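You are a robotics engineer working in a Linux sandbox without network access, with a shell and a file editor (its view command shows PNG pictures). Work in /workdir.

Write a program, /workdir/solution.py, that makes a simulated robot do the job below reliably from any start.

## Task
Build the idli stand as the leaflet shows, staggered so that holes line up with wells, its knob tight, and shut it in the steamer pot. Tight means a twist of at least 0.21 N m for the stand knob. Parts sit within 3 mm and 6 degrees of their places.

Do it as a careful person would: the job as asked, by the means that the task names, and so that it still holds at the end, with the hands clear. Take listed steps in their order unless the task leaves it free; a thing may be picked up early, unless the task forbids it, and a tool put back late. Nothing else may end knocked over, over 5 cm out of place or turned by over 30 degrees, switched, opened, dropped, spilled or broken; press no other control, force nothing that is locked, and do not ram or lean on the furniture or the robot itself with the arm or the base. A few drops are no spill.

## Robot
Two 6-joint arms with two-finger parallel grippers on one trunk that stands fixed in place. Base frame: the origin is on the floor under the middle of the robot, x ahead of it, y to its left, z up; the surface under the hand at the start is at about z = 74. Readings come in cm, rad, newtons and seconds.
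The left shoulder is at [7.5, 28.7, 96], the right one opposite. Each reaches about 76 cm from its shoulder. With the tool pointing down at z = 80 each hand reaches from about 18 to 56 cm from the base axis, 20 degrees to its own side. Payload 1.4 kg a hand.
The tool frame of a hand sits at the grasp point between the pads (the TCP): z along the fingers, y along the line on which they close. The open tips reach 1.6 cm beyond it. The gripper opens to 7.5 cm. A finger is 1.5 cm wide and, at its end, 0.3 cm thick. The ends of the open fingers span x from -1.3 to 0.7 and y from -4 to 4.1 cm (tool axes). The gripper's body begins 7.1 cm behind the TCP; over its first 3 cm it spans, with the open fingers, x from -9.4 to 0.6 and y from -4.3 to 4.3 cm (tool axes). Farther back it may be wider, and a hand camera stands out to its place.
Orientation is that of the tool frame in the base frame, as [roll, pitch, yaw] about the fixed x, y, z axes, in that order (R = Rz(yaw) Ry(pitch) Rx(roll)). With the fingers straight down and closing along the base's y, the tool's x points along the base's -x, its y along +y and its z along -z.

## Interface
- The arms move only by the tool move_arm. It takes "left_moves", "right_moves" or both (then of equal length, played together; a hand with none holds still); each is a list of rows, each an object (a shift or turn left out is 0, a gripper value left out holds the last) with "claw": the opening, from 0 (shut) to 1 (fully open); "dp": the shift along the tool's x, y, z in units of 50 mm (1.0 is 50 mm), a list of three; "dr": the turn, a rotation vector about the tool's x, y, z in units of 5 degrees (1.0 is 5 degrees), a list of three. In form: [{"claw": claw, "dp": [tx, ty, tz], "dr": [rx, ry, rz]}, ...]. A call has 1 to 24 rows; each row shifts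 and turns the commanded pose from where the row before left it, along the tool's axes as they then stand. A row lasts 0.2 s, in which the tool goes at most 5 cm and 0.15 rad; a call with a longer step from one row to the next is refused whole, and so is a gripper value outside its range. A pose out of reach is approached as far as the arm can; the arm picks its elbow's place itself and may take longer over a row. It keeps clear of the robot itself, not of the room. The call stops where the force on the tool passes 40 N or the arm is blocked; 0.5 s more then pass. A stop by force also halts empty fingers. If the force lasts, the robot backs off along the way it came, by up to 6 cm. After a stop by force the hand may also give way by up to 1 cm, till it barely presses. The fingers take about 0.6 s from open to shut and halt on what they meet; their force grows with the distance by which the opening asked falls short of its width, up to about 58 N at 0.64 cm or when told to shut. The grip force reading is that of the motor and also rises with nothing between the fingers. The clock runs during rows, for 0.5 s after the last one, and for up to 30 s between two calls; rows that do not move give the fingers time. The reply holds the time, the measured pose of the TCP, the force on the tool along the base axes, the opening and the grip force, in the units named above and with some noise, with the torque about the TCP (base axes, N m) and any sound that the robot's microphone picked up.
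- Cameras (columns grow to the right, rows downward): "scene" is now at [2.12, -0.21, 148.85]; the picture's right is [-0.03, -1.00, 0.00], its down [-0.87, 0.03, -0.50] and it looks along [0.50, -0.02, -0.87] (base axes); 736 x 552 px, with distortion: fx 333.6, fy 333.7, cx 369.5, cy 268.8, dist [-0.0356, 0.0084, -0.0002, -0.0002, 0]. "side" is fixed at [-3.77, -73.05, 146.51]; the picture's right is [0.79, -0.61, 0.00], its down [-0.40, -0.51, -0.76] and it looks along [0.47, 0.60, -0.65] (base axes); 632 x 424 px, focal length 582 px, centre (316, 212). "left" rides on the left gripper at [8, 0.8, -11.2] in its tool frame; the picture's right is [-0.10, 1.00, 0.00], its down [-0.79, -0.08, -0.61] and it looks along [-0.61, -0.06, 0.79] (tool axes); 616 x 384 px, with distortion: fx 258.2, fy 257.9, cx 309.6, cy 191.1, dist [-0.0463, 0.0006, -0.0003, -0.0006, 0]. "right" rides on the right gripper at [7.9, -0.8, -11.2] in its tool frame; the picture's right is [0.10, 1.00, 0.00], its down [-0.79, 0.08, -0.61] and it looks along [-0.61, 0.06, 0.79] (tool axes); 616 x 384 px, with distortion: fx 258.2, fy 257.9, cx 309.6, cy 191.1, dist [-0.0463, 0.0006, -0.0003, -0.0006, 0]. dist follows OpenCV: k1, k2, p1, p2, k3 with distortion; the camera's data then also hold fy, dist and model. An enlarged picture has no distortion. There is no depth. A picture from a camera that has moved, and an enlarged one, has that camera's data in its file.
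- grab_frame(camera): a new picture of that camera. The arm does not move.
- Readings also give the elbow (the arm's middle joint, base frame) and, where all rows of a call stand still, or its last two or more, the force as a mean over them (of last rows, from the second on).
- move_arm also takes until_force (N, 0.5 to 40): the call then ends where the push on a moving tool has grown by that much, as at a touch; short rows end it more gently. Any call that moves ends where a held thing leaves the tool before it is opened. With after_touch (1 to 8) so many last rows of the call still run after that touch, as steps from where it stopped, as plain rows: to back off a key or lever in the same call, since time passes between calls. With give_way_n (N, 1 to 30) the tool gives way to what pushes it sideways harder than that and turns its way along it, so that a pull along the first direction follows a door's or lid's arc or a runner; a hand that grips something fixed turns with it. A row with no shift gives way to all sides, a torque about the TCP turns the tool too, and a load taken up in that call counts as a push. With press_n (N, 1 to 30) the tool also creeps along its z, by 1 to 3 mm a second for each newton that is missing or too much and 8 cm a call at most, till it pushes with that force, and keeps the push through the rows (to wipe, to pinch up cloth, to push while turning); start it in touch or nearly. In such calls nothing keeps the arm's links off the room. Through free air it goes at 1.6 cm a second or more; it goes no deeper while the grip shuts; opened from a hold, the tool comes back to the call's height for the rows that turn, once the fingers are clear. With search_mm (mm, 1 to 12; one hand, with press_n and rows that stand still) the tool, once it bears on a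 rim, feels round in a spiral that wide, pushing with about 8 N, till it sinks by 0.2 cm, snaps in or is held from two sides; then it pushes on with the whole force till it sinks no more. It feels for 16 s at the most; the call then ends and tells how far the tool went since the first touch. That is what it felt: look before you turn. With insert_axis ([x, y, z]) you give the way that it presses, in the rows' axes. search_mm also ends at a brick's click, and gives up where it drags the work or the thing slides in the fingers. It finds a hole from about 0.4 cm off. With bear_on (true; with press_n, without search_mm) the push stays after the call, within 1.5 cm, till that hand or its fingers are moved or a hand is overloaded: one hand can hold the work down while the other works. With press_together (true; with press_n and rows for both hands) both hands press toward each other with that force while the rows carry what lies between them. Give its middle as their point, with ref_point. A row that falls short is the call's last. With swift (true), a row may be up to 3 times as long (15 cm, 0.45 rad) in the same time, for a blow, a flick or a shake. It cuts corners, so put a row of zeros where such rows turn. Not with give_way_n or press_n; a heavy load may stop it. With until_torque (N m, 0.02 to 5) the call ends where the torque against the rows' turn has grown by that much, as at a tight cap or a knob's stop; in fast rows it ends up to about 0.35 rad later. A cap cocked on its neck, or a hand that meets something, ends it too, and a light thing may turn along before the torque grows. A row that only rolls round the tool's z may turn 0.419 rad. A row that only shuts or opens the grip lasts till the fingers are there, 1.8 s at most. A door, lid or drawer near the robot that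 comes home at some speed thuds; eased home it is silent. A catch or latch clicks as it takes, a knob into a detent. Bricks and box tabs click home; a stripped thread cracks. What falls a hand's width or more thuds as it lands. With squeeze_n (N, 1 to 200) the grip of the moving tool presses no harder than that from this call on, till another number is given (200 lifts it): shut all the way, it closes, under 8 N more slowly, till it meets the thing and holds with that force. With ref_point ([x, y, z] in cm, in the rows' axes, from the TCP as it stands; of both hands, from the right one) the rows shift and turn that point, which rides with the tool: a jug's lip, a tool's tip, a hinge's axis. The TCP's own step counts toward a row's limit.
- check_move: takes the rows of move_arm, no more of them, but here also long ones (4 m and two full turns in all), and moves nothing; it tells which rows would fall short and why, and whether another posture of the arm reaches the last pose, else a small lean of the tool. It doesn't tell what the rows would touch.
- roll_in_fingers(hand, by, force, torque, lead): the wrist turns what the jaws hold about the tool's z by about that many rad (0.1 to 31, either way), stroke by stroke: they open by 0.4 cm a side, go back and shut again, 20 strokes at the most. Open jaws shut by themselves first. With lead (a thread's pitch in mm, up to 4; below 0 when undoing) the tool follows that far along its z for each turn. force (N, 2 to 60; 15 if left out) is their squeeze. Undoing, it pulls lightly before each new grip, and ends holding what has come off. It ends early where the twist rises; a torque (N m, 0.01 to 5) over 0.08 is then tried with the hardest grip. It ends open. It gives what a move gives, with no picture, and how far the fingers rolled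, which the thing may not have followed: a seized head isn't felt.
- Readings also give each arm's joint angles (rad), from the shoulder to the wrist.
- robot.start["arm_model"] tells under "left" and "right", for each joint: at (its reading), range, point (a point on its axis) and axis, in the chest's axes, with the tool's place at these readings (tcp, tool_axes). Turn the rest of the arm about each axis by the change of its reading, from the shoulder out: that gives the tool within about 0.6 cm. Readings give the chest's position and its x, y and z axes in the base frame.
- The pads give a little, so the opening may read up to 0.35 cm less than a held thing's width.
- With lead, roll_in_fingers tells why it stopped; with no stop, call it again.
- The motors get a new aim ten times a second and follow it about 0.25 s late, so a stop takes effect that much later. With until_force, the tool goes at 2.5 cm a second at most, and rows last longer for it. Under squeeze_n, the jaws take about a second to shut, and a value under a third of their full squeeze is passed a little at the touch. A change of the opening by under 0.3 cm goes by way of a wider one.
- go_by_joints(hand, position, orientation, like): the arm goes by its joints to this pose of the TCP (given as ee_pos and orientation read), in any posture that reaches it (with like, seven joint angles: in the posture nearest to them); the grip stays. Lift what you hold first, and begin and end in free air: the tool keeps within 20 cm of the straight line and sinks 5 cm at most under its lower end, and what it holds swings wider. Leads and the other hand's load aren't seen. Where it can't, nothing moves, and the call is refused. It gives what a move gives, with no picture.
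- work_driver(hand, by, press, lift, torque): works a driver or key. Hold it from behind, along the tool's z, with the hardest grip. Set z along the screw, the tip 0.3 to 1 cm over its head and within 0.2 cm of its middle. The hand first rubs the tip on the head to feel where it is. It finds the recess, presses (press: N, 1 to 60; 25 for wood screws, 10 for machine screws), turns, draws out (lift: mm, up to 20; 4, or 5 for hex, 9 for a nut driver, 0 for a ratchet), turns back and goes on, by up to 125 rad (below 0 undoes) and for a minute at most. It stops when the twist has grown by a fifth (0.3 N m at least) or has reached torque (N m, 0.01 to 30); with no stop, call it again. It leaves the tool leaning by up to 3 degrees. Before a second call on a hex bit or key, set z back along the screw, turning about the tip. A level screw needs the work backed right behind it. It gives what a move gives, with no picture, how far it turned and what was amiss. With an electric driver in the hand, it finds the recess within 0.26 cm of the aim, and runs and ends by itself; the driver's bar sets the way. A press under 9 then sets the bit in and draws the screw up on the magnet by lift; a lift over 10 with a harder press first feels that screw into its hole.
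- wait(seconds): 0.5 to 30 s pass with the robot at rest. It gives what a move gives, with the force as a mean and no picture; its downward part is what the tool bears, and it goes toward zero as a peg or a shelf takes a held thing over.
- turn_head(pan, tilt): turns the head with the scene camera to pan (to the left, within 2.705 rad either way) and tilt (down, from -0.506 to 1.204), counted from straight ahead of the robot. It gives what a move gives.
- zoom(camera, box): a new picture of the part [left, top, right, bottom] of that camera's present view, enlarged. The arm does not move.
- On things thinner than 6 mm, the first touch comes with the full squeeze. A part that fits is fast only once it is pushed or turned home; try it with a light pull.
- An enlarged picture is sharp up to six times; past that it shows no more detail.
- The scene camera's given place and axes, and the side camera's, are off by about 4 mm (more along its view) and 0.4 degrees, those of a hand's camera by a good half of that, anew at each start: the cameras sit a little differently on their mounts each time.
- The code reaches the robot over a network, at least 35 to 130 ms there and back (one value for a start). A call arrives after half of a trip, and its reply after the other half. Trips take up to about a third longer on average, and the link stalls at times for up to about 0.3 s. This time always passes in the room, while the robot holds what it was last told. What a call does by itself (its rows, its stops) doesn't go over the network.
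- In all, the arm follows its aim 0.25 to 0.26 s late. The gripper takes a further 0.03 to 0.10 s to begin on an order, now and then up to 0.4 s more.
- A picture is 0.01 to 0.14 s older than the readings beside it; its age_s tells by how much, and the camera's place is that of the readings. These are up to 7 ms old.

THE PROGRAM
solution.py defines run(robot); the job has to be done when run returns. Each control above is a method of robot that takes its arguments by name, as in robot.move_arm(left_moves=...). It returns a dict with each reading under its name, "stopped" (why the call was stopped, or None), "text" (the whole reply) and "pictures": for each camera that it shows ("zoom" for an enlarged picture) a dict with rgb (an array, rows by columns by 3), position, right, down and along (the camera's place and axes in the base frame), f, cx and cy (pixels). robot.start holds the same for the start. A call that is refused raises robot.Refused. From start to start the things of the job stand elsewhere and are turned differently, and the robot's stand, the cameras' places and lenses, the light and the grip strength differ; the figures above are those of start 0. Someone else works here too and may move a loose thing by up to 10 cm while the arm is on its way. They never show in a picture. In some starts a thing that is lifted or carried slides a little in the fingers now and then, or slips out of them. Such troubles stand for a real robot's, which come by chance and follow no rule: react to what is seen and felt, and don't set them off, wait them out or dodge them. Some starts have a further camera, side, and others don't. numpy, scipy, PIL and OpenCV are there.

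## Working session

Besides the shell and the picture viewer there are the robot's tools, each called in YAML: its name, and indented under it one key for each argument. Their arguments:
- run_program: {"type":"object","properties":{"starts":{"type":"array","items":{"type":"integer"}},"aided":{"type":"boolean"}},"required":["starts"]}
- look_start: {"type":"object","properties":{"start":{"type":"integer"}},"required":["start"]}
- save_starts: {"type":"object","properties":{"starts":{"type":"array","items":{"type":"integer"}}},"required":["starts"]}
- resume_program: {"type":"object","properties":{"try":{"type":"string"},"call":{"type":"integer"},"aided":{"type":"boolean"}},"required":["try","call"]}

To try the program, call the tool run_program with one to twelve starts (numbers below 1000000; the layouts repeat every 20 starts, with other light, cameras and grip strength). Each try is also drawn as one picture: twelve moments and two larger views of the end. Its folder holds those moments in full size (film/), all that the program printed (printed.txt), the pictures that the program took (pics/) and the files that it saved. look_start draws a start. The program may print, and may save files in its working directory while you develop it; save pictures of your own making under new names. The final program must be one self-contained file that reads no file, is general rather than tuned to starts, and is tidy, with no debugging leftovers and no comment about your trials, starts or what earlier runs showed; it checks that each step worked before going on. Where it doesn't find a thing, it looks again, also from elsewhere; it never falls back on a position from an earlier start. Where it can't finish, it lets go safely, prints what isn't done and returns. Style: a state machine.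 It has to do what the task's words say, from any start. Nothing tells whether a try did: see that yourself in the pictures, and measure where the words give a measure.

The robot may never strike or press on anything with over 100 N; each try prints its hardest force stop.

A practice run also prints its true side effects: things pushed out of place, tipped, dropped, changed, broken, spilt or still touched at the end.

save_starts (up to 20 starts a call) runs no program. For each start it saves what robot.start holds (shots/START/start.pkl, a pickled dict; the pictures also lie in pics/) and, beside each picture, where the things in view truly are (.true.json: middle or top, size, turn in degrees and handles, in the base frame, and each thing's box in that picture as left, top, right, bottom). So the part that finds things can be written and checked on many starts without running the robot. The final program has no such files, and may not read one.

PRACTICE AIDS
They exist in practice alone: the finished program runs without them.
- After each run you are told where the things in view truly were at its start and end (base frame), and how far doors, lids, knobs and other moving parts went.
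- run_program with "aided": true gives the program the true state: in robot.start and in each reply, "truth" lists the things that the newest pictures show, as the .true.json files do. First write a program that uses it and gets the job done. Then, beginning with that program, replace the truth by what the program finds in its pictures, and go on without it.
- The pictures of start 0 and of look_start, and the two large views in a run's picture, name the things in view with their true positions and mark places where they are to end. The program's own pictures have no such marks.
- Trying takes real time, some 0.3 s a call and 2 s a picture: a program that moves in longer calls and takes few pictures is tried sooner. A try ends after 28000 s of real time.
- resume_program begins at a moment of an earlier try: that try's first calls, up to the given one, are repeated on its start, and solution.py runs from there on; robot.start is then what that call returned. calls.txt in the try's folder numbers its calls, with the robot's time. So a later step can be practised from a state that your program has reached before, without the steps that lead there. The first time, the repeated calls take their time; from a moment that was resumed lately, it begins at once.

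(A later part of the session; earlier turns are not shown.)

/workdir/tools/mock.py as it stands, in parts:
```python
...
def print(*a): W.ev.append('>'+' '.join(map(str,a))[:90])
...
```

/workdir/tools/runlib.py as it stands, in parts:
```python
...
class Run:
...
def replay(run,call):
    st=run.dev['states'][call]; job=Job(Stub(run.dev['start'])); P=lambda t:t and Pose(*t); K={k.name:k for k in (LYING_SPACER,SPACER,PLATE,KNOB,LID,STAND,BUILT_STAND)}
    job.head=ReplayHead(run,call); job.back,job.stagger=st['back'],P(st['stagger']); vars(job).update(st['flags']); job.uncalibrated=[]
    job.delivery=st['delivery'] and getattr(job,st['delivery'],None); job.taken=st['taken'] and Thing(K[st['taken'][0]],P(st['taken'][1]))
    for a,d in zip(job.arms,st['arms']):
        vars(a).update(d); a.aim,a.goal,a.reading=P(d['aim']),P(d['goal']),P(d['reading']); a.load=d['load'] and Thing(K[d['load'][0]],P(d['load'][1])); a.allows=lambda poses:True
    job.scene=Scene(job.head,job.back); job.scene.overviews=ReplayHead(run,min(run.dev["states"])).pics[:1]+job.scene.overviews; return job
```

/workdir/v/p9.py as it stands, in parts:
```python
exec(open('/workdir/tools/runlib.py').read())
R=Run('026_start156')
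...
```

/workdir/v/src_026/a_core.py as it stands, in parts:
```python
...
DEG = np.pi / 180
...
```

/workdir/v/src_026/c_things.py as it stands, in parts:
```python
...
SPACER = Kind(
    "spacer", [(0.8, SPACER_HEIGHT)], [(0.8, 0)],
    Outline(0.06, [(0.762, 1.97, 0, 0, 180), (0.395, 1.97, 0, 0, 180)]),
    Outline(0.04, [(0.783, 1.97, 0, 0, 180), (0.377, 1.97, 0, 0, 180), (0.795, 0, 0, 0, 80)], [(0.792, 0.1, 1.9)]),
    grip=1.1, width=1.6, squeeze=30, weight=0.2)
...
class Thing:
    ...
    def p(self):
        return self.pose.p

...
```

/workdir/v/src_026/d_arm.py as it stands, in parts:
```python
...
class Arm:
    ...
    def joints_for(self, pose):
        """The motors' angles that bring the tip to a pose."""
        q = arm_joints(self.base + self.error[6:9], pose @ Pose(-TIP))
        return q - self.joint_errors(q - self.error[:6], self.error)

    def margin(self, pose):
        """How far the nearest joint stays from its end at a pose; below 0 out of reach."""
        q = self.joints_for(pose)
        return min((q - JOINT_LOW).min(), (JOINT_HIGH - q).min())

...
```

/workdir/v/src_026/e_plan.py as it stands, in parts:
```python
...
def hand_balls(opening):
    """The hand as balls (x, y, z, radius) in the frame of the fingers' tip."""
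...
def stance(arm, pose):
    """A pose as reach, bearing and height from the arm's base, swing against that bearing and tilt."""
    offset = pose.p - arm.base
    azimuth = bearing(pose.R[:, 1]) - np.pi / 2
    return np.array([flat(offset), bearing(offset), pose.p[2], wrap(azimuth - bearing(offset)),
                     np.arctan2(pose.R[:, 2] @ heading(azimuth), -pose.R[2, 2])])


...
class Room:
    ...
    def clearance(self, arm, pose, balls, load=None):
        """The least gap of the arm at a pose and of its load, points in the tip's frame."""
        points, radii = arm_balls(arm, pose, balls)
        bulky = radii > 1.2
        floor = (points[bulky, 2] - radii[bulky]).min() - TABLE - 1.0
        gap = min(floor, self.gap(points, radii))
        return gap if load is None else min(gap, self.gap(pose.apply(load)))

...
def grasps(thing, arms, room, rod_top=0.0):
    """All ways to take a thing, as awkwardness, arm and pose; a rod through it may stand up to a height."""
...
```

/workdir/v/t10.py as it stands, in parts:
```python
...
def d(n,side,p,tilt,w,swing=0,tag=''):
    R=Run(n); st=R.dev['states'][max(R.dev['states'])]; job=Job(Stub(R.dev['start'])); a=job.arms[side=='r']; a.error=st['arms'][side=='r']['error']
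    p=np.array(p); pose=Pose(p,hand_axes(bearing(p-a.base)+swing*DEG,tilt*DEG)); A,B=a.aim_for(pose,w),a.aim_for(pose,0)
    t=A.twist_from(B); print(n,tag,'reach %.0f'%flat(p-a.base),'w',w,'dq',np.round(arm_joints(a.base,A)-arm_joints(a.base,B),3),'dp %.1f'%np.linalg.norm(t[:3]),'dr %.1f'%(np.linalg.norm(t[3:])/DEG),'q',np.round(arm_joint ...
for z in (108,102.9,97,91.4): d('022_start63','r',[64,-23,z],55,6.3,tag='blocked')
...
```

```bash
cd /workdir && sed -n '1,/^class Stroke/p' src/e_plan.py
```

```text
# ---------------------------------------------------------------- planning

PLATFORM_FRONT, PLATFORM_TOP = 16.5, 90.0
TILTS = np.array([-14, -4, 6, 16, 25, 33, 40, 47, 55, 63, 71]) * DEG
HEAVY_TILTS = np.array([6, 16, 25, 33, 40, 46, 49, 52, 53.5, 55, 58]) * DEG
LYING_TILTS = np.array([-32, -24, -14, 6, 20, 33, 40, 47]) * DEG
SWINGS = np.arange(-120, 121, 15) * DEG
HOVER = 3.0


def hand_balls(opening):
    """The hand as balls (x, y, z, radius) in the frame of the fingers' tip."""
    balls = []
    for depth in (0.2, 1.0, 2.0, 3.3, 5.0, 6.8, 8.7):
        radius = 0.15 + 0.11 * depth
        for x in np.linspace(-radius, radius - 1.0 - depth, 2 + int(depth / 2)):
            balls += [(x, side * (opening / 2 + radius), -depth, radius) for side in (-1, 1)]
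    balls += [(x, y, -10.2, 1.7) for x in (-1.4, -3.8, -6.2, -8.6) for y in (-2.9, 0, 2.9)]
    balls += [(x, 0, -13.6, 1.3) for x in (-0.5, 1.5, 3.5, 5.5)]
    return np.array(balls + [(7.9, 0, -13.6, 2.2), (-5.1, 0, -14.5, 3.6), (-5.1, 0, -18.2, 4.5)])


def arm_balls(arm, pose, balls):
    """Middles and radii of the balls of a hand at a pose, with those of its wrist and forearm."""
    _, elbow, pitch, _, _ = arm_frames(arm.base + arm.error[6:9], arm_joints(arm.base, pose @ Pose(-TIP)))
    middles = np.vstack([pose.apply(balls[:, :3]), np.linspace(pitch.p, elbow.p, 5)[:3]])
    return middles, np.r_[balls[:, 3], 5.5, 4.5, 4.5]


def share_in_sight(arm, pose, balls, marks, eye):
    """What share of some points an eye sees past the arm at a pose."""
    middles, radii = arm_balls(arm, pose, balls)
    rays = (eye - marks) / np.linalg.norm(eye - marks, axis=1, keepdims=True)
    misses = np.linalg.norm(np.cross(middles - marks[:, None], rays[:, None]), axis=2)
    return (misses > radii).all(1).mean()


def grasp_pose(point, azimuth, tilt):
    """The tip's pose that brings the pads round an upright axis, reaching down to a point on it."""
    back = 0.55 * (np.cos(tilt) - np.sin(tilt))
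    return Pose(point - back * heading(azimuth) + max(-np.sin(tilt) - 0.1, 0) * UP, hand_axes(azimuth, tilt))


def rod_room(tilt):
    """How far an upright rod may stand up between the fingers before it meets the gripper's body."""
    return 7.8 / max(np.cos(tilt), 0.3) - 0.5


def stance(arm, pose):
    """A pose as reach, bearing and height from the arm's base, swing against that bearing and tilt."""
    offset = pose.p - arm.base
    azimuth = bearing(pose.R[:, 1]) - np.pi / 2
    return np.array([flat(offset), bearing(offset), pose.p[2], wrap(azimuth - bearing(offset)),
                     np.arctan2(pose.R[:, 2] @ heading(azimuth), -pose.R[2, 2])])


def pose_at(arm, reach, direction, height, swing, tilt):
    return Pose(np.r_[(arm.base + reach * heading(direction))[:2], height], hand_axes(direction + swing, tilt))


class Room:
    """What stands in the way: upright cylinders (x, y, radius, top) and, behind them, a leaning wall."""

    def __init__(self, things, back):
        shoulders = [(6, y, 8.0, 101) for y in (-30, 30)]
        self.cylinders = np.array([part for thing in things for part in thing.cylinders()] + shoulders, float)
        self.back = back

    def gap(self, points, radii=0.0):
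        """The least distance from the balls to anything."""
        out = flat(points[:, None, :2] - self.cylinders[:, :2]) - self.cylinders[:, 2]
        over = points[:, None, 2] - self.cylinders[:, 3]
        platform = np.column_stack([points[:, 0] - PLATFORM_FRONT, points[:, 2] - PLATFORM_TOP])
        out, over = np.c_[out, platform[:, 0]], np.c_[over, platform[:, 1]]
        gaps = np.where((out > 0) & (over > 0), np.hypot(out, over), np.maximum(out, over)).min(1)
        wall = self.back + 0.3 * (points[:, 2] - TABLE) - points[:, 0]
        return (np.minimum(gaps, wall) - radii).min()

    def hides(self, point, eye):
        """Whether something broad stands between a point and an eye."""
        sight = np.linspace(point, point + (eye - point) * min(20 / (eye[2] - point[2]), 1), 50)[:, None]
        broad = self.cylinders[self.cylinders[:, 2] > 1.2]
        return ((flat(sight[..., :2] - broad[:, :2]) < broad[:, 2]) & (sight[..., 2] < broad[:, 3])).any()

    def clearance(self, arm, pose, balls, load=None):
        """The least gap of the arm at a pose and of its load, points in the tip's frame."""
        points, radii = arm_balls(arm, pose, balls)
        bulky = radii > 1.2
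        floor = (points[bulky, 2] - radii[bulky]).min() - TABLE - 1.0
        gap = min(floor, self.gap(points, radii))
        return gap if load is None else min(gap, self.gap(pose.apply(load)))

    def cost(self, arm, poses, balls):
        """How awkward the worst of the poses is; infinite where one can't be taken."""
        margin = min(arm.margin(pose) for pose in poses)
        if margin < 0.06:
            return np.inf
        gap = min(self.clearance(arm, pose, balls) for pose in poses)
        if gap < 0.15:
            return np.inf
        reach, _, _, swing, _ = stance(arm, poses[0])
        return (6 * max(0.35 - margin, 0) + 1.5 * max(1.6 - gap, 0) ** 2 + 0.25 * swing ** 2
                + 0.1 * max(reach - 54, 0))

    def route(self, arm, start, end, balls, load=None, speed=20.0):
        """Poses, one to a row, that lead clear of everything from one pose to another, or None."""
        first, last = stance(arm, start), stance(arm, end)
        needed = [min(self.clearance(arm, pose, balls, load) - 0.1, 2.0) for pose in (start, end)]
        usual = max(first[2], last[2], 93)
        heights = [usual] + sorted((94, 98, 103, 108, 112), key=lambda z: abs(z - usual - 2))
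        level = load is not None and np.ptp(load, axis=0).max() > 4
        for easing, height in sorted(itertools.product((0, 1, 2, 4, 6), heights),
                                     key=lambda pair: (pair[0] > 2, heights.index(pair[1]))):
            corners = [first, first.copy(), last.copy(), last]
            for corner in corners[1:3]:
                corner[2] = height
                if not level:
                    corner[4] += np.clip(40 * DEG - corner[4], -12 * DEG * easing, 12 * DEG * easing)
                corner[0] += np.clip(32 + 14 * corner[4] - corner[0], -4 * min(easing, 2), 4 * min(easing, 2))
            path = []
            for a, b in zip(corners, corners[1:]):
                count = int(np.ceil(np.linalg.norm((b - a) * [1, 40, 1, 15, 25]) / 1.5))
                path += [pose_at(arm, *(a + (b - a) * (k + 1) / count)) for k in range(count)]
            if all(arm.margin(pose) > 0.02 and self.clearance(arm, pose, balls, load) > min(
                    2.0, *(gap + 0.15 * flat(pose.p - tip.p) for gap, tip in zip(needed, (start, end))))
                   for pose in path[:-1]):
                return paced(path[:-1] + [end], start, speed)
        return None


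def paced(path, start, speed):
    """Thins a path of small steps out to rows, starting and ending gently."""
    path = [start] + path
    steps = np.array([b.twist_from(a) for a, b in zip(path, path[1:])])
    lengths = np.maximum(np.linalg.norm(steps[:, :3], axis=1), 25 * np.linalg.norm(steps[:, 3:], axis=1))
    marks = np.r_[0, np.cumsum(lengths + 1e-6)]
    rows, done = [], 0.0
    while done < marks[-1]:
        done = min(done + min(0.2 * speed, 0.8 + 0.7 * done, 0.8 + 0.4 * (marks[-1] - done)), marks[-1])
        k = min(np.searchsorted(marks, done) - 1, len(steps) - 1)
        rows.append(path[k].nudged(steps[k] * (done - marks[k]) / (marks[k + 1] - marks[k])))
    return rows


class Goal:
    """Where a carried thing may end: at the first of the points that the arm can serve.

    It comes straight down by rise, turned to one of the yaws. On a rod it is let go where the rod
    nears the gripper's body; then it may have to be given a twist. The head should see the marks.
    """

    def __init__(self, room, points, rise, yaws=None, rod_top=0.0, twist=0.0, marks=None, eye=None):
        self.room, self.points, self.rise, self.rod_top, self.twist = room, points, rise, rod_top, twist
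        self.yaws, self.marks, self.eye = yaws, marks, eye

    @staticmethod
    def postures(kind):
        """How a thing may be put down, each with its awkwardness; a lying spacer is stood on an end if it can be."""
        yield 20.0 * (kind is LYING_SPACER), Pose(np.zeros(3))
        for lean in np.array([5, 12, 20]) * DEG if kind is LYING_SPACER else []:
            for way in (-1, 1):
                yield 3 * lean, Pose((np.cos(lean) + 0.8 * np.sin(lean) - 0.76) * UP, rot_y(way * (np.pi / 2 - lean)))

    def best(self, arm, load):
        """How awkward the best way is, and the poses in which the thing comes over its place and is let go."""
        tip, balls = load.pose.inverse(), hand_balls(load.kind.opening)
        for point in self.points:
            drop = max(self.rod_top - rod_room(np.arccos(-tip.R[2, 2])) - point[2] - tip.p[2], 0)
            radial = bearing(point - arm.base) + np.pi / 2 - bearing(tip.R[:, 1])
            ways = []
            for yaw, (cost, posture) in itertools.product(radial + SWINGS if self.yaws is None else self.yaws,
                                                          self.postures(load.kind)):
                over, end = (Pose(point + height * UP, rot_z(yaw)) @ posture for height in (self.rise, drop))
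                poses = [end, over] + [Pose(point, rot_z(yaw + self.twist))] * bool(self.twist)
                cost += self.room.cost(arm, [pose @ tip for pose in poses], balls)
                if cost < np.inf and self.marks is not None:
                    cost += 8 * (1 - share_in_sight(arm, over @ tip, balls, self.marks, self.eye)) ** 2
                ways.append((cost + 0.4 * drop + 2 * max(drop - 3, 0), over, end))
            way = min(ways, key=lambda way: way[0])
            if way[0] < np.inf:
                return way
        return np.inf, None, None


def hovering(thing, grasp):
    """The pose from which the fingers come down on a thing."""
    return grasp.shifted(HOVER * thing.pose.R[:, 2])


def grasps(thing, arms, room, rod_top=0.0):
    """All ways to take a thing, as awkwardness, arm and pose; a rod through it may stand up to a height."""
    kind, balls = thing.kind, hand_balls(thing.kind.opening)
    upright = thing.pose @ Pose(np.zeros(3), rot_z(-thing.pose.yaw))
    for arm, tilt in itertools.product(arms, {BUILT_STAND: HEAVY_TILTS, LYING_SPACER: LYING_TILTS}.get(kind, TILTS)):
        if flat(thing.p - arm.base) > 75 or thing.p[2] + kind.grip + rod_room(tilt) < rod_top:
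            continue
        strain = 15 * max(kind.weight * np.sin(tilt) - 4.8, 0)  # more bends the wrist as far as if it were blocked
        lengthwise = thing.pose.yaw + np.array([0, np.pi])
        for azimuth in lengthwise if kind is LYING_SPACER else bearing(thing.p - arm.base) + SWINGS:
            grasp = upright @ grasp_pose(kind.grip * UP, azimuth, tilt)
            cost = room.cost(arm, [grasp, hovering(thing, grasp)], balls)
            if cost < np.inf:
                yield cost + strain, arm, grasp


class Stroke:
```

```bash
cd /workdir; cat > v/q2.py <<'E'
exec(open('/workdir/tools/runlib.py').read())
R=Run('026_start148'); print(list(R.dev['states']))
c=[c for c in R.dev['states'] if c>346][0]
j=replay(R,c); sc=j.scene; th=sc.spacers[0]; print(th.p,[(t.kind.name,t.p.round(1)) for t in sc.things])
O=sorted(grasps(th,j.arms,sc.room([th])),key=lambda o:o[0])
for cost,arm,g in O:
    room=sc.room([th]); b=hand_balls(SPACER.opening)
    print('%.1f'%cost,arm.side,stance(arm,g)*[1,1/DEG,1,1/DEG,1/DEG],'gap %.1f'%room.clearance(arm,g,b),'margin %.2f'%arm.margin(g), arm.joints_for(g))
E
python3 v/q2.py; grep -h "meet the robot" runs/0*/log.txt | wc -l; grep -c "meet the robot" runs/02*/log.txt | grep -v ":0"
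```

```text
[66, 102, 129, 169, 222, 263, 297, 329, 351, 377, 394, 463, 529]
[20.14 -8.48 74.19] [('pot', array([ 45. , -31.9,  74. ])), ('lid', array([ 28.7, -45.5,  73.9])), ('stand', array([39.2, -7.1, 74. ])), ('plate', array([39.2, -7.1, 84.2])), ('knob', array([27.8, -1.7, 74.2])), ('plate', array([26.6, 30.4, 75.4])), ('spacer', array([20.1, -8.5, 74.2])), ('pot handle', array([ 39.7, -23.7,  74. ])), ('pot handle', array([ 36.9, -26.4,  74. ])), ('pot handle', array([ 50.4, -40.1,  74. ])), ('pot handle', array([ 53.2, -37.4,  74. ]))]
1.3 right [25.75 56.75 75.29 74.94 47.04] gap 0.8 margin 0.37 [ 0.59  0.38  2.47  0.38 -0.89 -1.69]
1.4 left [ 41.01 -69.86  75.29 -59.97  47.02] gap 0.7 margin 0.78 [-1.    0.62  2.    0.2   0.75  1.05]
4.1 right [25.74 56.54 75.29 90.15 40.04] gap 0.3 margin 0.18 [ 0.69  0.41  2.34  0.58 -0.74 -1.88]
32
runs/025_start121/log.txt:2
runs/026_start148/log.txt:26
```

```bash
cd /workdir && ls && wc -l src/* && cat tools/ed.py && cat tools/build.sh && ls runs | tail -30
```

```text
pics
runs
shots
solution.py
src
start0
tools
v
   163 src/a_core.py
   311 src/b_vision.py
   103 src/c_things.py
   267 src/d_arm.py
   266 src/e_plan.py
   329 src/f_scene.py
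   694 src/g_job.py
  2133 total
def sub(f,a,b,n=1):
    f='/workdir/'+f; s=open(f).read(); assert s.count(a)>=1,(f,a); assert n==0 or s.count(a)==1,('many',f,a); open(f,'w').write(s.replace(a,b))
def between(f,a,b,new):
    f='/workdir/'+f; s=open(f).read(); i=s.index(a); j=s.index(b,i); open(f,'w').write(s[:i]+new+s[j:])
A,B,C,D,E,F,G=['src/'+n+'.py' for n in 'a_core b_vision c_things d_arm e_plan f_scene g_job'.split()]
#!/bin/bash
cd /workdir; cat src/*.py "$@" > solution.py; python3 -m py_compile solution.py && rm -rf __pycache__
024_start110
024_start112
024_start113
024_start115
024_start119
024_start133
025_start120
025_start121
025_start123
025_start125
025_start126
025_start127
025_start129
025_start132
025_start134
025_start136
025_start138
025_start153
026_start142
026_start143
026_start144
026_start148
026_start150
026_start151
026_start152
026_start155
026_start156
026_start157
026_start159
026_start173
```

```bash
cd /workdir && cat src/g_job*
```

```text
# ---------------------------------------------------------------- the job

PRESS = 24.0  # N on the knob, so that the stand's foot holds on the table
FREE_TWIST, TIGHT_TWIST, MOST_TWIST = 0.22, 0.37, 0.47  # N m as read, of which the joints' friction takes about 0.11
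MOST_SETBACKS, MOST_PICKS = 7, 40
AIMS = np.array([[-0.06, 0, 0], [-0.35, 0, 0], [0.25, 0, 0], [-0.1, 0.25, 0], [-0.1, -0.25, 0]])  # beside the rod
NEAR_RIM = {STAND: Outline(0.08, [(5.41, 0.33, 0, 0, 70), (5.51, 0, 0, 0, 70)]),
            PLATE: Outline(0.08, [(7.554, 0.1, 0.09, 0, 60)]),
            POT: Outline(0.1, [(8.895, 15.44, 0.174, 0, 60), (8.895, 15.44, -0.174, 0, 60)])}


class Job:
    """The state machine. Each state is a method that does one step and returns the next state.

    begin -> calibrate -> look -> decide -> pick -> a delivery -> look ...
    The deliveries are thread, restagger, draw_near, put_in_pot, cover and set_aside. With the knob on
    the rod, decide leads to reach_knob -> screw ... -> tighten; with nothing to take, to search; with
    the pot shut, to finish.
    A Trouble in any state leads to recover, and from there to look or to give_up.
    """

    def __init__(self, robot):
        self.robot, self.head = robot, Head(robot)
        self.arms = [Arm(robot, side) for side in ("left", "right")]
        self.uncalibrated = list(self.arms)
        self.scene = self.back = None
        self.plan = self.delivery = self.taken = self.stagger = self.stroke = None
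        self.tight = self.potted = self.lid_moved = self.searched = False
        self.setbacks = self.picks = self.drawings = self.pressings = self.centrings = 0
        self.turns, self.lead = 0.0, np.array([0.12, 0.0, 0.0])
        self.dice = np.random.default_rng(0)

    # Getting ready.

    def begin(self):
        """Clears the head's view, levels its camera and finds how far back the work surface is free."""
        for arm in self.arms:
            self.park(arm)
        self.robot.turn_head(pan=-0.05 + (0, 0.2, -0.2)[self.setbacks % 3], tilt=1.05)
        self.head, self.uncalibrated = Head(self.robot), list(self.arms)
        self.head.look()
        scene = Scene(self.head)
        if len(scene.plates) < 3 or not scene.stand or not scene.pot:
            raise Trouble("the plates, the stand and the pot are not all to be seen")
        self.head.correct(scene.levelling())
        self.back = max([plate.p[0] + 9 for plate in scene.plates] + [scene.pot.p[0] + 12])
        self.scene = Scene(self.head, self.back)
        return self.calibrate

    def calibrate(self):
        """Finds an arm's errors from where its camera sees the plates' holes in several postures."""
        arm, sightings = self.uncalibrated[0], []
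        marks = np.vstack([plate.pose.apply(HOLES) for plate in self.scene.plates])
        for pose, middle in calibration_views(arm, self.scene):
            self.travel(arm, pose)
            view = arm.look(middle, 12)
            pivot = Pose(view.pose.p)
            moved, used = fit_spots(view, view.dark_spots(middle), pivot, pivot.local(marks),
                                    deviations(2, 2, 0.1, 0.1), 0.22 * view.focal[0], np.arange(-4, 5) * 2.5 * DEG)
            if used.sum() >= 18:
                sightings.append((arm.reading, pivot @ moved.inverse() @ view.pose))
                arm.calibrate(sightings)
        self.park(arm)
        if len(sightings) < 4 or (arm.calibrate(sightings) < 4).sum() < 4:
            raise Trouble(f"the {arm.side} hand's camera doesn't agree with the head's")
        self.uncalibrated.remove(arm)
        return self.calibrate if self.uncalibrated else self.look

    # Finding out what is next.

    def look(self):
        for arm in self.arms:
            self.park(arm)
        before, self.scene = self.scene, Scene(self.head, self.back)
        # The table's first picture is kept, since a load hides some of it and the stack is mirrored in it.
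        self.scene.overviews = before.overviews[:1] + self.scene.overviews
        if not self.carrier:
            self.scene.find_fallen()
        return self.decide

    def decide(self):
        scene = self.scene
        if self.carrier:
            return self.delivery if self.setbacks < 3 else self.set_aside
        if scene.covered and self.potted and scene.lid.pose.lean < 1.2 * DEG:
            return self.finish
        if scene.top_knob and not self.tight:
            far = min(flat(scene.stand.p - arm.base) for arm in self.arms) > 47.5 and self.drawings < 2
            return self.pick if far and self.prepare(*self.drawing()) else self.reach_knob
        if scene.lacks_small_parts and not self.tight and not self.searched:
            return self.pick if scene.lid and not self.lid_moved and self.prepare(*self.clearing(scene.lid)) else self.search
        return self.pick if any(self.prepare(*errand) for errand in self.errands()) else self.search

    def prepare(self, things, goal, delivery):
        self.plan, self.delivery = self.choose_grasp(things, goal), delivery
        return bool(self.plan)

    def errands(self):
        """What to take next, where to and how; after that, what would make way for it."""
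        scene = self.scene
        if scene.covered:
            yield ([scene.lid], self.lid_goal(), self.cover) if self.potted else self.clearing(scene.lid)
        elif not scene.stand or not scene.pot:
            return
        elif self.tight and scene.top_plate:
            off_centre = flat(scene.stand.p - scene.pot.p)
            self.potted = off_centre < (0.18 if self.centrings < 3 else 0.3 if self.centrings < 5 else 1.2)
            if not self.potted:
                yield [scene.built_stand], self.pot_goal(), self.put_in_pot
                if scene.top_knob and not scene.potted and self.drawings < 4:
                    yield self.drawing()
            elif scene.lid:
                yield [scene.lid], self.lid_goal(), self.cover
                yield self.clearing(scene.lid)
        elif self.stagger_error() > 3 * DEG:
            yield [scene.top_plate], self.stagger_goal(), self.restagger
        else:
            self.stagger = None
            yield from (self.clearing(part) for part in scene.spacers if part.kind is LYING_SPACER)
            yield from self.plate_errands() if scene.top_spacer else self.small_errands()

    def plate_errands(self):
        """A plate that leans on something or crowds the stand goes first."""
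        scene, goal = self.scene, self.rod_goal(PLATE)
        yield from (self.clearing(part) for part in scene.small_parts if self.shaded(part, scene.tiers + 1))
        close = [plate for plate in scene.plates if flat(plate.p - scene.stand.p) < 2 * PLATE_RADIUS + 0.5]
        yield [plate for plate in scene.free_plates if plate.pose.lean > 7 * DEG], goal, self.thread
        if len(close) < 2:
            yield [plate for plate in scene.free_plates if plate in close or not close], goal, self.thread
        if scene.plates:
            yield self.clearing(scene.stand)
        yield scene.free_plates, goal, self.thread

    def small_errands(self):
        """A spacer that the plates would hide goes first."""
        scene = self.scene
        kind = SPACER if scene.tiers < TIERS else KNOB
        goal, wanted = self.rod_goal(kind), scene.spacers if kind is SPACER else scene.small_parts
        parts = [part for part in wanted if part.kind is kind and not (
            scene.lid and flat(part.p - scene.lid.p) < LID.radius + kind.radius + 0.3)]
        yield [part for part in parts if self.shaded(part, TIERS)], goal, self.thread
        yield parts, goal, self.thread
        yield from (self.clearing(part) for part in parts)
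        if any(flat(part.p - scene.stand.p) < 14 for part in wanted):
            yield self.clearing(scene.stand)
        if scene.lid and not self.lid_moved:
            yield self.clearing(scene.lid)

    def clearing(self, thing):
        return [thing], self.aside_goal(thing), self.set_aside

    def drawing(self):
        return [self.scene.top_knob], self.near_goal(), self.draw_near

    def stagger_error(self):
        """How far the plate last put on is turned from its place; 0 where the stand has been moved since."""
        if not self.stagger:
            return 0.0
        top = self.scene.top_plate
        if not top or np.linalg.norm(top.p - self.stagger.p) > 1.5:
            return 0.0
        return abs(wrap(top.pose.yaw - self.stagger.yaw, PLATE_PERIOD))

    def shaded(self, part, tiers):
        """Whether a small part would be out of sight or hard to take with so many plates on the stand."""
        if flat(part.p - self.scene.stand.p) > 24:
            return False
        room = self.scene.room([part], [Thing(PLATE, Pose(self.scene.stand.p + plate_height(tiers) * UP))])
        return any(room.hides(point, self.scene.eye) for point in part.p + ring(1.2, 1.0, 4)) or not any(
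            cost < 3 for cost, _, _ in grasps(part, self.arms, room))

    def search(self):
        """Looks over the table with the hands' cameras for what the head doesn't see."""
        scene, known, self.searched = self.scene, len(self.scene.things), True
        for arm in self.arms[::-1]:
            for pose in lookouts(arm, scene.room()):
                self.travel(arm, pose)
                ahead = np.r_[(pose.p + 10 * (pose.R[:, 2] - pose.R[:, 0]))[:2], TABLE]
                scene.gather(arm, [(ahead, 100)] + [(ahead + side * pose.R[:, 1], 13) for side in (-13, 13)])
                if len(scene.things) > known:
                    self.park(arm)
                    return self.decide
            self.park(arm)
        self.setbacks += 2
        raise Trouble("the next part can't be found or reached")

    # Where things go.

    def rim_marks(self, thing):
        return thing.pose.apply(NEAR_RIM[thing.kind].seen_from(thing.pose.local(self.scene.eye))[0][::4])

    def rod_goal(self, kind):
        scene = self.scene
        if not scene.stand:
            return Goal(scene.room(), [], 0)
        room, rod_top = scene.room([scene.stand]), scene.stand.p[2] + ROD_TOP
        seat = scene.stand.p + (COLLAR_TOP + scene.tiers * TIER) * UP
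        if kind is SPACER:
            return Goal(room, [seat], rod_top + 2.2 - seat[2], rod_top=rod_top)
        if kind is KNOB:
            return Goal(room, [seat + THREAD_LENGTH * UP], rod_top + 1.6 - seat[2], twist=-60 * DEG)
        crowded = any(flat(thing.p - seat) < PLATE_RADIUS + thing.kind.radius + 0.5
                      for thing in scene.things if thing not in scene.stack + scene.small_parts + scene.plates)
        seat = seat + SPACER_HEIGHT * UP
        over = np.r_[seat[:2], rod_top + WELL_DEPTH + 2.2]
        yaws = scene.top_plate and scene.top_plate.pose.yaw + STAGGER + PLATE_PERIOD * np.arange(3)
        marks = np.vstack([over + ring(5.5, 0, 16), self.rim_marks(scene.top_plate or scene.stand)])
        return Goal(room, [] if crowded else [seat], over[2] - seat[2], yaws, rod_top, marks=marks, eye=scene.eye)

    def stagger_goal(self):
        top = self.scene.top_plate
        yaw = top.pose.yaw + wrap(self.stagger.yaw - top.pose.yaw, PLATE_PERIOD)
        return Goal(self.scene.room(self.scene.stack), [top.p], 0.5, [yaw])

    def near_goal(self):
        """Places to which the stand can slide, handy for the arm that serves the pot."""
        scene = self.scene
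        others = [thing for thing in scene.things if thing not in scene.stack]
        arm = min(self.arms, key=lambda arm: flat((scene.pot or scene.stand).p - arm.base))
        spots = scene.handy_spots(scene.built_stand, others, [arm], sliding=True)
        return Goal(scene.room(scene.stack), [np.r_[spot[:2], scene.top_knob.p[2]] for spot in spots], HOVER)

    def pot_goal(self):
        pot = self.scene.pot
        if not pot:
            return Goal(self.scene.room(), [], 0)
        point, rise = pot.p + (POT_FLOOR + KNOB_SEAT) * UP, POT_RIM - POT_FLOOR + 2.2
        marks = np.vstack([point + ring(5.5, z - HUB_HEIGHT) for z in (0, rise)] + [self.rim_marks(pot)])
        return Goal(self.scene.room(self.scene.stack), [point], rise, marks=marks, eye=self.scene.eye)

    def lid_goal(self):
        pot = self.scene.pot
        if not pot:
            return Goal(self.scene.room(), [], 0)
        point, rise = pot.p + LID_SEAT * UP, 6.0
        marks = np.vstack([point + ring(9.0, rise, 16), self.rim_marks(pot)])
        return Goal(self.scene.room([self.scene.lid] + self.scene.stack), [point], rise, marks=marks, eye=self.scene.eye)

    def aside_goal(self, thing, or_back=False):
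        """Bare places on the table, the handiest first; a plate only goes back to where it lay."""
        scene, kind = self.scene, thing.kind
        own = scene.stack if kind in (STAND, BUILT_STAND) else [thing]
        others = [other for other in scene.things if other not in own]
        spots = [] if kind is PLATE else scene.handy_spots(thing, others, self.arms)
        vacant = all(flat(other.p - thing.p) > other.kind.radius + kind.radius - 1.5 for other in others)
        if or_back and (vacant or self.setbacks > MOST_SETBACKS):
            spots.append(thing.p)
        return Goal(scene.room(own), spots, HOVER)

    # Taking things.

    def choose_grasp(self, things, goal):
        """The thing, arm, grasp and way there that suit both the taking and the goal best, or None."""
        scene, options, placings = self.scene, [], {}
        for thing in things if goal.points else []:
            own = scene.stack if thing.kind is BUILT_STAND or thing in scene.stack else [thing]
            rod_top = scene.stand.p[2] + ROD_TOP if thing is scene.top_plate else 0.0
            options += [(cost + self.dice.uniform(0, self.setbacks), thing, arm, grasp)
                        for cost, arm, grasp in grasps(thing, self.arms, scene.room(own), rod_top)]
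        ranked = []
        for cost, thing, arm, grasp in sorted(options, key=lambda option: option[0]):
            load = Thing(thing.kind, grasp.inverse() @ thing.pose)
            key = (arm, round(load.pose.R[0, 2], 2)) if goal.yaws is None else len(ranked)
            if key not in placings:
                placings[key] = goal.best(arm, load)[0]
            ranked.append((cost + placings[key], thing, arm, grasp, load))
        for cost, thing, arm, grasp, load in sorted(ranked, key=lambda option: option[0])[:20]:
            if cost < np.inf:
                hover, over = hovering(thing, grasp), goal.best(arm, load)[1]
                path = scene.room().route(arm, arm.goal, hover, hand_balls(thing.kind.opening))
                onward = flat(over.p - thing.p) < 1.5 or self.haul(arm, load, thing, hover, over @ load.pose.inverse())
                if path and onward and arm.allows(path + [grasp]):
                    return thing, arm, grasp, path
        return None

    def pick(self):
        thing, arm, grasp, path = self.plan
        kind = thing.kind
        self.picks += 1
        arm.trim = np.zeros(6)
        arm.follow(path, kind.opening)
< truncated lines 282-356 >
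...          return
        side = np.sign(arm.base[1])
        if arm.load:
            tilt = stance(arm, arm.goal)[4]
            height = max(97, TABLE + 12 - (arm.load.pose.apply(arm.load.kind.hull) @ arm.goal.R[2]).min())
            self.travel(arm, *[pose_at(arm, reach, side * 40 * DEG, height, 0, tilt) for reach in (29, 34, 40, 46, 52)])
        else:
            self.travel(arm, Pose([20, side * 52, 100], hand_axes(side * 50 * DEG, 20 * DEG)))
        if arm.adrift and not arm.load:
            arm.realign()
        arm.parked = True

    def carry(self, arm, goal):
        """Brings the load over its goal; returns the pose in which it is to be let go, or None."""
        _, over, end = goal.best(arm, arm.load)
        if end and flat(arm.load_pose.p - end.p) > 1.5:
            self.travel(arm, arm.tip_for(over))
            arm.settle(0.3, 2)
        if end:
            arm.way_out = arm.tip_for(over).p[2]
        return end

    def bring(self, arm, pose, within=0.07, speed=6.0):
        arm.slide(arm.tip_for(pose), speed)
        arm.settle(within)

    def let_go(self, arm, opening):
        with contextlib.suppress(Trouble):
            arm.bear(0.0)
        arm.release(opening)
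        self.withdraw(arm)

    # Watching a load.

    def track(self, arm, view):
        """Learns from a picture how the load sits in the fingers; tells whether it was seen."""
        kind = arm.load.kind
        outline = {LID: LID.outline, BUILT_STAND: PLATE.outline}.get(kind, kind.handle)
        offset = Pose(-HUB_HEIGHT * UP * (kind is BUILT_STAND))

        def fit(sigma):
            pose, share = outline.fit(view, arm.load_pose @ offset, sigma, 1.1)
            return pose @ offset.inverse(), share

        firm = fit(deviations(0.25, 0.15, 0.01 if kind is BUILT_STAND else 0.004, 0.1))
        slid = fit(deviations(0.5, 0.5, 0.15, 0.1))
        pose, share = slid if slid[1] > firm[1] + 0.13 else firm
        if share > 0.3:
            arm.load.pose = arm.pose.inverse() @ pose
        return share > 0.3

    def confirm(self, arm, view, thing):
        """Makes sure by its near rim, as far as the arm leaves it in sight, that a thing has not been moved."""
        in_sight = share_in_sight(arm, arm.pose, hand_balls(arm.opening), self.rim_marks(thing), self.scene.eye)
        pose, share = NEAR_RIM[thing.kind].fit(view, thing.pose, deviations(0.2, 0.01, 0.002), 0.4)
        if in_sight > 0.3 and (share < 0.5 * in_sight or flat(pose.p - thing.p) > 0.4):
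            raise Trouble(f"the {'pot' if thing.kind is POT else 'stand'} is not where it was")

    def find_rod(self, arm):
        """The rod's tip, as the camera sees it that also watches the load over it.

        A hand's camera tells its distance poorly, so that is averaged with where the head saw the stand.
        """
        scene, kind = self.scene, arm.load.kind
        known = scene.stand.p + ROD_TOP * UP
        if kind is PLATE:
            below = scene.top_plate or scene.stand
            view = self.head.look((arm.load_pose.p + below.p) / 2, 13)
            self.confirm(arm, view, below)
            self.track(arm, view)
            return known
        view = arm.look(known - 1.1 * UP, 2.4)
        stand, share = (ROD_IN_HUB if kind is KNOB else ROD).fit(view, scene.stand.pose, deviations(0.5, 0.5, 0.002), 1.0)
        if kind is KNOB:  # the hub is easier to find, but has play on the rod
            stand, share = ROD_TIP.fit(view, stand, deviations(0.1, 0.02, 0.002), 0.08)
        if share < 0.4:
            raise Trouble("the stand is not where it was")
        if not self.track(arm, arm.look(arm.load_pose.apply(kind.grip * UP), kind.grip + 1.2)):
            raise Trouble(f"the {kind.name} sits badly in the fingers")
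        tip = stand.apply(ROD_TOP * UP)
        sight = (tip - view.pose.p) / np.linalg.norm(tip - view.pose.p)
        return tip + sight * ((known - tip) @ sight) / 2

    def steer(self, arm, pose, within):
        """Brings the load to a pose over the pot, by what the head sees of both."""
        pot = self.scene.pot
        for _ in range(4):
            view = self.head.look((arm.load_pose.p + pot.p + POT_RIM * UP) / 2, 11 + 0.25 * (pose.p[2] - pot.p[2] - 14))
            if pose.p[2] > pot.p[2] + POT_RIM + 2:
                self.confirm(arm, view, pot)
            self.track(arm, view)
            foot = arm.load.kind.hull[:, 2].min() * UP
            if max(flat(arm.load_pose.apply(point) - pose.apply(point)) for point in (foot, 0 * UP)) < within:
                return
            self.bring(arm, pose, 0.6 * within, 4)

    # The deliveries.

    def thread(self):
        """Lowers a spacer, a plate or the knob onto the rod; where it catches on the tip, it tries beside."""
        arm = self.carrier
        kind, goal = arm.load.kind, self.rod_goal(arm.load.kind)
        end = self.carry(arm, goal)
        if not end:
            return self.set_aside
        self.stagger = Pose(goal.points[0], end.R) if kind is PLATE and self.scene.tiers else None
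        ahead = rot_z(bearing(arm.goal.R[:, 1]) - np.pi / 2)
        for offset in AIMS:
            at_tip = self.line_up(arm, end.R, ahead @ offset)
            if self.slip_on(arm, at_tip):
                break
            arm.bear(kind.weight)
            arm.slide(arm.goal.shifted((arm.way_out - arm.goal.p[2]) * UP), 6)
        else:
            raise Trouble(f"the {kind.name} doesn't go onto the rod")
        if kind is KNOB:
            arm.load, self.turns = None, 0.0
            arm.turn_about(at_tip.p, goal.twist)
        else:
            depth = self.scene.stand.p[2] + ROD_TOP - (goal.best(arm, arm.load)[2] or end).p[2]
            arm.slide(arm.tip_for(at_tip.shifted((0.1 - depth) * UP)), 5)
            if arm.lag[2] < -1.2 or flat(arm.lag) > 0.8:
                raise Trouble(f"the {kind.name} sticks on the rod")
        self.let_go(arm, kind.opening)
        self.setbacks = 0
        return self.look

    def line_up(self, arm, turn, offset):
        """Centres the load over the rod and returns its pose at the tip; the joints have play, so it looks anew."""
        for _ in range(4):
            at_tip = Pose(self.find_rod(arm) + offset, turn)
            if flat(arm.load_pose.p - at_tip.p) < 0.1:
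                break
            tip = arm.tip_for(at_tip)
            arm.sink(tip, [arm.way_out - tip.p[2]])
        return at_tip

    def slip_on(self, arm, at_tip):
        """Lowers the load over the rod's tip in steps too short to slide it off; tells whether it went on."""
        def went(depth):
            offset = arm.load_pose.p - at_tip.p
            return offset[2] < -depth and flat(offset) < 0.6

        arm.sink(arm.tip_for(at_tip), (1.2, 0.55, -0.8))
        if not went(0.35):
            return False
        if arm.load.kind is KNOB:
            arm.bear(-3.0)
            return went(0.72)
        arm.slide(arm.goal.shifted(-0.7 * UP), 4)
        return went(0.9)

    def restagger(self):
        arm = self.carrier
        error = wrap(self.stagger.yaw - arm.load_pose.yaw, PLATE_PERIOD)
        axis, arm.load = arm.load_pose.p, None
        arm.turn_about(axis, error, 4 * DEG)
        self.let_go(arm, PLATE.opening)
        return self.look

    def draw_near(self):
        """Slides the stand over the table by its knob, with a light push that keeps a loose knob on the rod."""
        arm = self.carrier
        end, knob = self.near_goal().best(arm, arm.load)[2], arm.load_pose
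        self.drawings += 1
        tip, arm.load = arm.tip_for(Pose(np.r_[(end or knob).p[:2], knob.p[2]], (end or knob).R)), None
        arm.bear(-2.0)
        arm.slide(tip, 3)
        self.let_go(arm, KNOB.opening)
        return self.look

    def put_in_pot(self):
        """Lowers the stand into the pot; the soft arm shifts as it lets go, so it aims off by the last miss."""
        arm = self.carrier
        end = self.carry(arm, self.pot_goal())
        if not end:
            return self.set_aside
        if arm.load_pose.p[2] > end.p[2] + POT_RIM:
            self.steer(arm, Pose(np.r_[end.p[:2], arm.load_pose.p[2]], end.R), 0.3)
            for height in (12, 6):
                self.bring(arm, end.shifted(height * UP), 0.2)
        else:
            end = Pose(end.p, rot_z(arm.load_pose.yaw))
        end = end.shifted(self.lead + 0.5 * UP)
        self.bring(arm, end, 0.1, 4)
        self.steer(arm, end, 0.08)
        arm.slide(arm.goal.shifted(-0.5 * UP), 1.5)
        self.centrings += 1
        arm.way_out = arm.goal.p[2] + HOVER + 1
        self.let_go(arm, BUILT_STAND.opening)
        self.setbacks = 0
        following = self.look()
        if self.scene.potted:
            self.lead[:2] += 0.8 * np.clip(self.scene.pot.p - self.scene.stand.p, -0.4, 0.4)[:2]
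        return following

    def cover(self):
        """Sets the lid on the pot and works it in under a light push."""
        arm = self.carrier
        end = self.carry(arm, self.lid_goal())
        if not end:
            return self.set_aside
        if arm.load_pose.p[2] < end.p[2] + 3:
            end = Pose(end.p, rot_z(arm.load_pose.yaw))
        self.bring(arm, end.shifted(4.5 * UP), 0.15)
        self.steer(arm, end.shifted(4.5 * UP), 0.3)
        self.bring(arm, end.shifted(1.5 * UP), 0.08, 4)
        self.steer(arm, end.shifted(1.5 * UP), 0.08)
        arm.slide(arm.goal.shifted(-1.5 * UP), 2)
        arm.bear(-1.5)
        middle = arm.goal
        turns = np.linspace(0, 2, 22)
        arm.follow([middle.shifted(0.55 * np.sin(np.pi * turn / 2) * heading(2 * np.pi * turn)) for turn in turns])
        self.let_go(arm, LID.opening)
        self.setbacks = 0
        return self.look

    def set_aside(self):
        arm = self.carrier
        end = self.carry(arm, self.aside_goal(self.taken, or_back=True))
        if not end:
            raise Trouble(f"there is no place for the {arm.load.kind.name}")
        self.bring(arm, end.shifted(0.7 * UP), 0.15)
        arm.slide(arm.goal.shifted(-0.8 * UP), 2)
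        self.let_go(arm, arm.load.kind.opening)
        return self.look

    # The knob.

    def reach_knob(self):
        """Chooses a stroke, brings the open hand down round the knob and grips it."""
        stroke = self.stroke = Stroke.best(self.arms, self.scene)
        if not stroke:
            raise Trouble("no hand can turn the knob")
        arm = stroke.arm
        self.travel(arm, stroke.grasp(0.5).shifted(HOVER * UP), opening=stroke.OPENING)
        arm.settle(0.3, 1)
        seen = self.sight(arm, stroke.plate)
        stroke.axis = (stroke.axis + seen.p) / 2
        stroke.plate.pose = Pose(stroke.axis, rot_z(seen.yaw))
        arm.way_out = arm.goal.p[2]
        arm.slide(stroke.grasp(0.5), 5)
        self.take_knob()
        return self.screw

    def take_knob(self):
        """Swings the open hand back round the knob and grips; tells how far the top plate has turned since."""
        stroke = self.stroke
        arm, plate = stroke.arm, stroke.plate
        back = wrap(bearing(stroke.grasp().R[:, 1]) - bearing(arm.goal.R[:, 1]) - 2.5) + 2.5
        arm.turn_about(plate.p, back)
        seen = self.sight(arm, plate)
        if flat(seen.p - plate.p) > 1.1:
            raise Trouble("the stand is not where it was")
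        turned, plate.pose = wrap(seen.yaw - plate.pose.yaw, PLATE_PERIOD), Pose(plate.p, rot_z(seen.yaw))
        stroke.axis = seen.p
        arm.goal = stroke.grasp()
        arm.settle(0.25, 2)
        self.close_on(arm, KNOB, KNOB.squeeze)
        return abs(turned)

    def screw(self):
        """Turns the knob down by one stroke that also draws the stand back; once seated, the stand turns with it."""
        stroke = self.stroke
        arm = stroke.arm
        arm.weight = -3.0
        arm.turn_about((stroke.axis + stroke.plate.p) / 2, -stroke.angle, until_torque=0.5)
        blocked = arm.stopped
        self.turns += stroke.angle / (2 * np.pi)
        arm.release(stroke.OPENING)
        return self.tighten if self.take_knob() > 20 * DEG or blocked or self.turns > 7.5 else self.screw

    def tighten(self):
        """Presses the stand onto the table, so that it can't turn along, and twists the knob tight."""
        stroke = self.stroke
        arm, enough = stroke.arm, TIGHT_TWIST - 0.02 * min(self.pressings, 2)
        self.close_on(arm, KNOB, BUILT_STAND.squeeze)
        arm.bear(-min(PRESS + 3 * self.pressings, arm.most_press(arm.goal), 30))
        twists = np.zeros(0)
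        for _ in range(int(min(stroke.angle, 100 * DEG) / (8 * DEG))):
            arm.turn_about(stroke.axis, -8 * DEG, 4 * DEG)
            twists = np.append(twists, arm.torque[2])
            if twists[-1] > MOST_TWIST or (twists > enough).sum() > 2 or flat(arm.lag) > 1.5:
                break
        self.tight = twists[-1] > MOST_TWIST or (twists > enough).sum() > 1
        arm.bear(0.0)
        arm.release(stroke.OPENING)
        if self.tight:
            self.withdraw(arm)
            self.setbacks = 0
            return self.look
        self.setbacks += 1
        if self.setbacks > MOST_SETBACKS:
            raise Trouble("the knob doesn't get tight")
        self.take_knob()
        if twists.max() < FREE_TWIST:
            self.turns = min(self.turns, 6.0)
            return self.screw
        self.pressings += 1
        return self.tighten

    # Endings.

    def recover(self, trouble):
        """Frees the hands from where they are, keeping hold of a load, and looks again."""
        print(f"Looking again: {trouble}.")
        self.setbacks += 1
        for arm in self.arms:
            if not arm.load and not arm.parked:
                with contextlib.suppress(Trouble, self.robot.Refused):
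                    self.let_go(arm, np.clip(arm.opening + 1.5, KNOB.opening, FULL_OPENING))
        if self.setbacks > MOST_SETBACKS:
            return self.give_up
        return self.begin if self.uncalibrated else self.look

    def give_up(self):
        with contextlib.suppress(Trouble, self.robot.Refused):
            if self.carrier:
                self.set_aside()
        for arm in self.arms:
            with contextlib.suppress(Trouble, self.robot.Refused):
                self.park(arm)
        steps = [("stacking the spacers and plates", self.tight or self.scene and self.scene.tiers == TIERS),
                 ("tightening the knob", self.tight), ("setting the stand in the pot", self.potted),
                 ("shutting the pot", False), ("putting down what a hand holds", not self.carrier)]
        print("Not done: " + ", ".join(step for step, done in steps if not done) + ".")

    def finish(self):
        print("The stand is built, its knob is tight and it is shut in the pot.")


def run(robot):
    job = Job(robot)
    state = job.begin
    while state:
        try:
            state = job.give_up() if job.picks > MOST_PICKS else state()
        except (Trouble, robot.Refused) as trouble:
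            state = job.recover(trouble)
```

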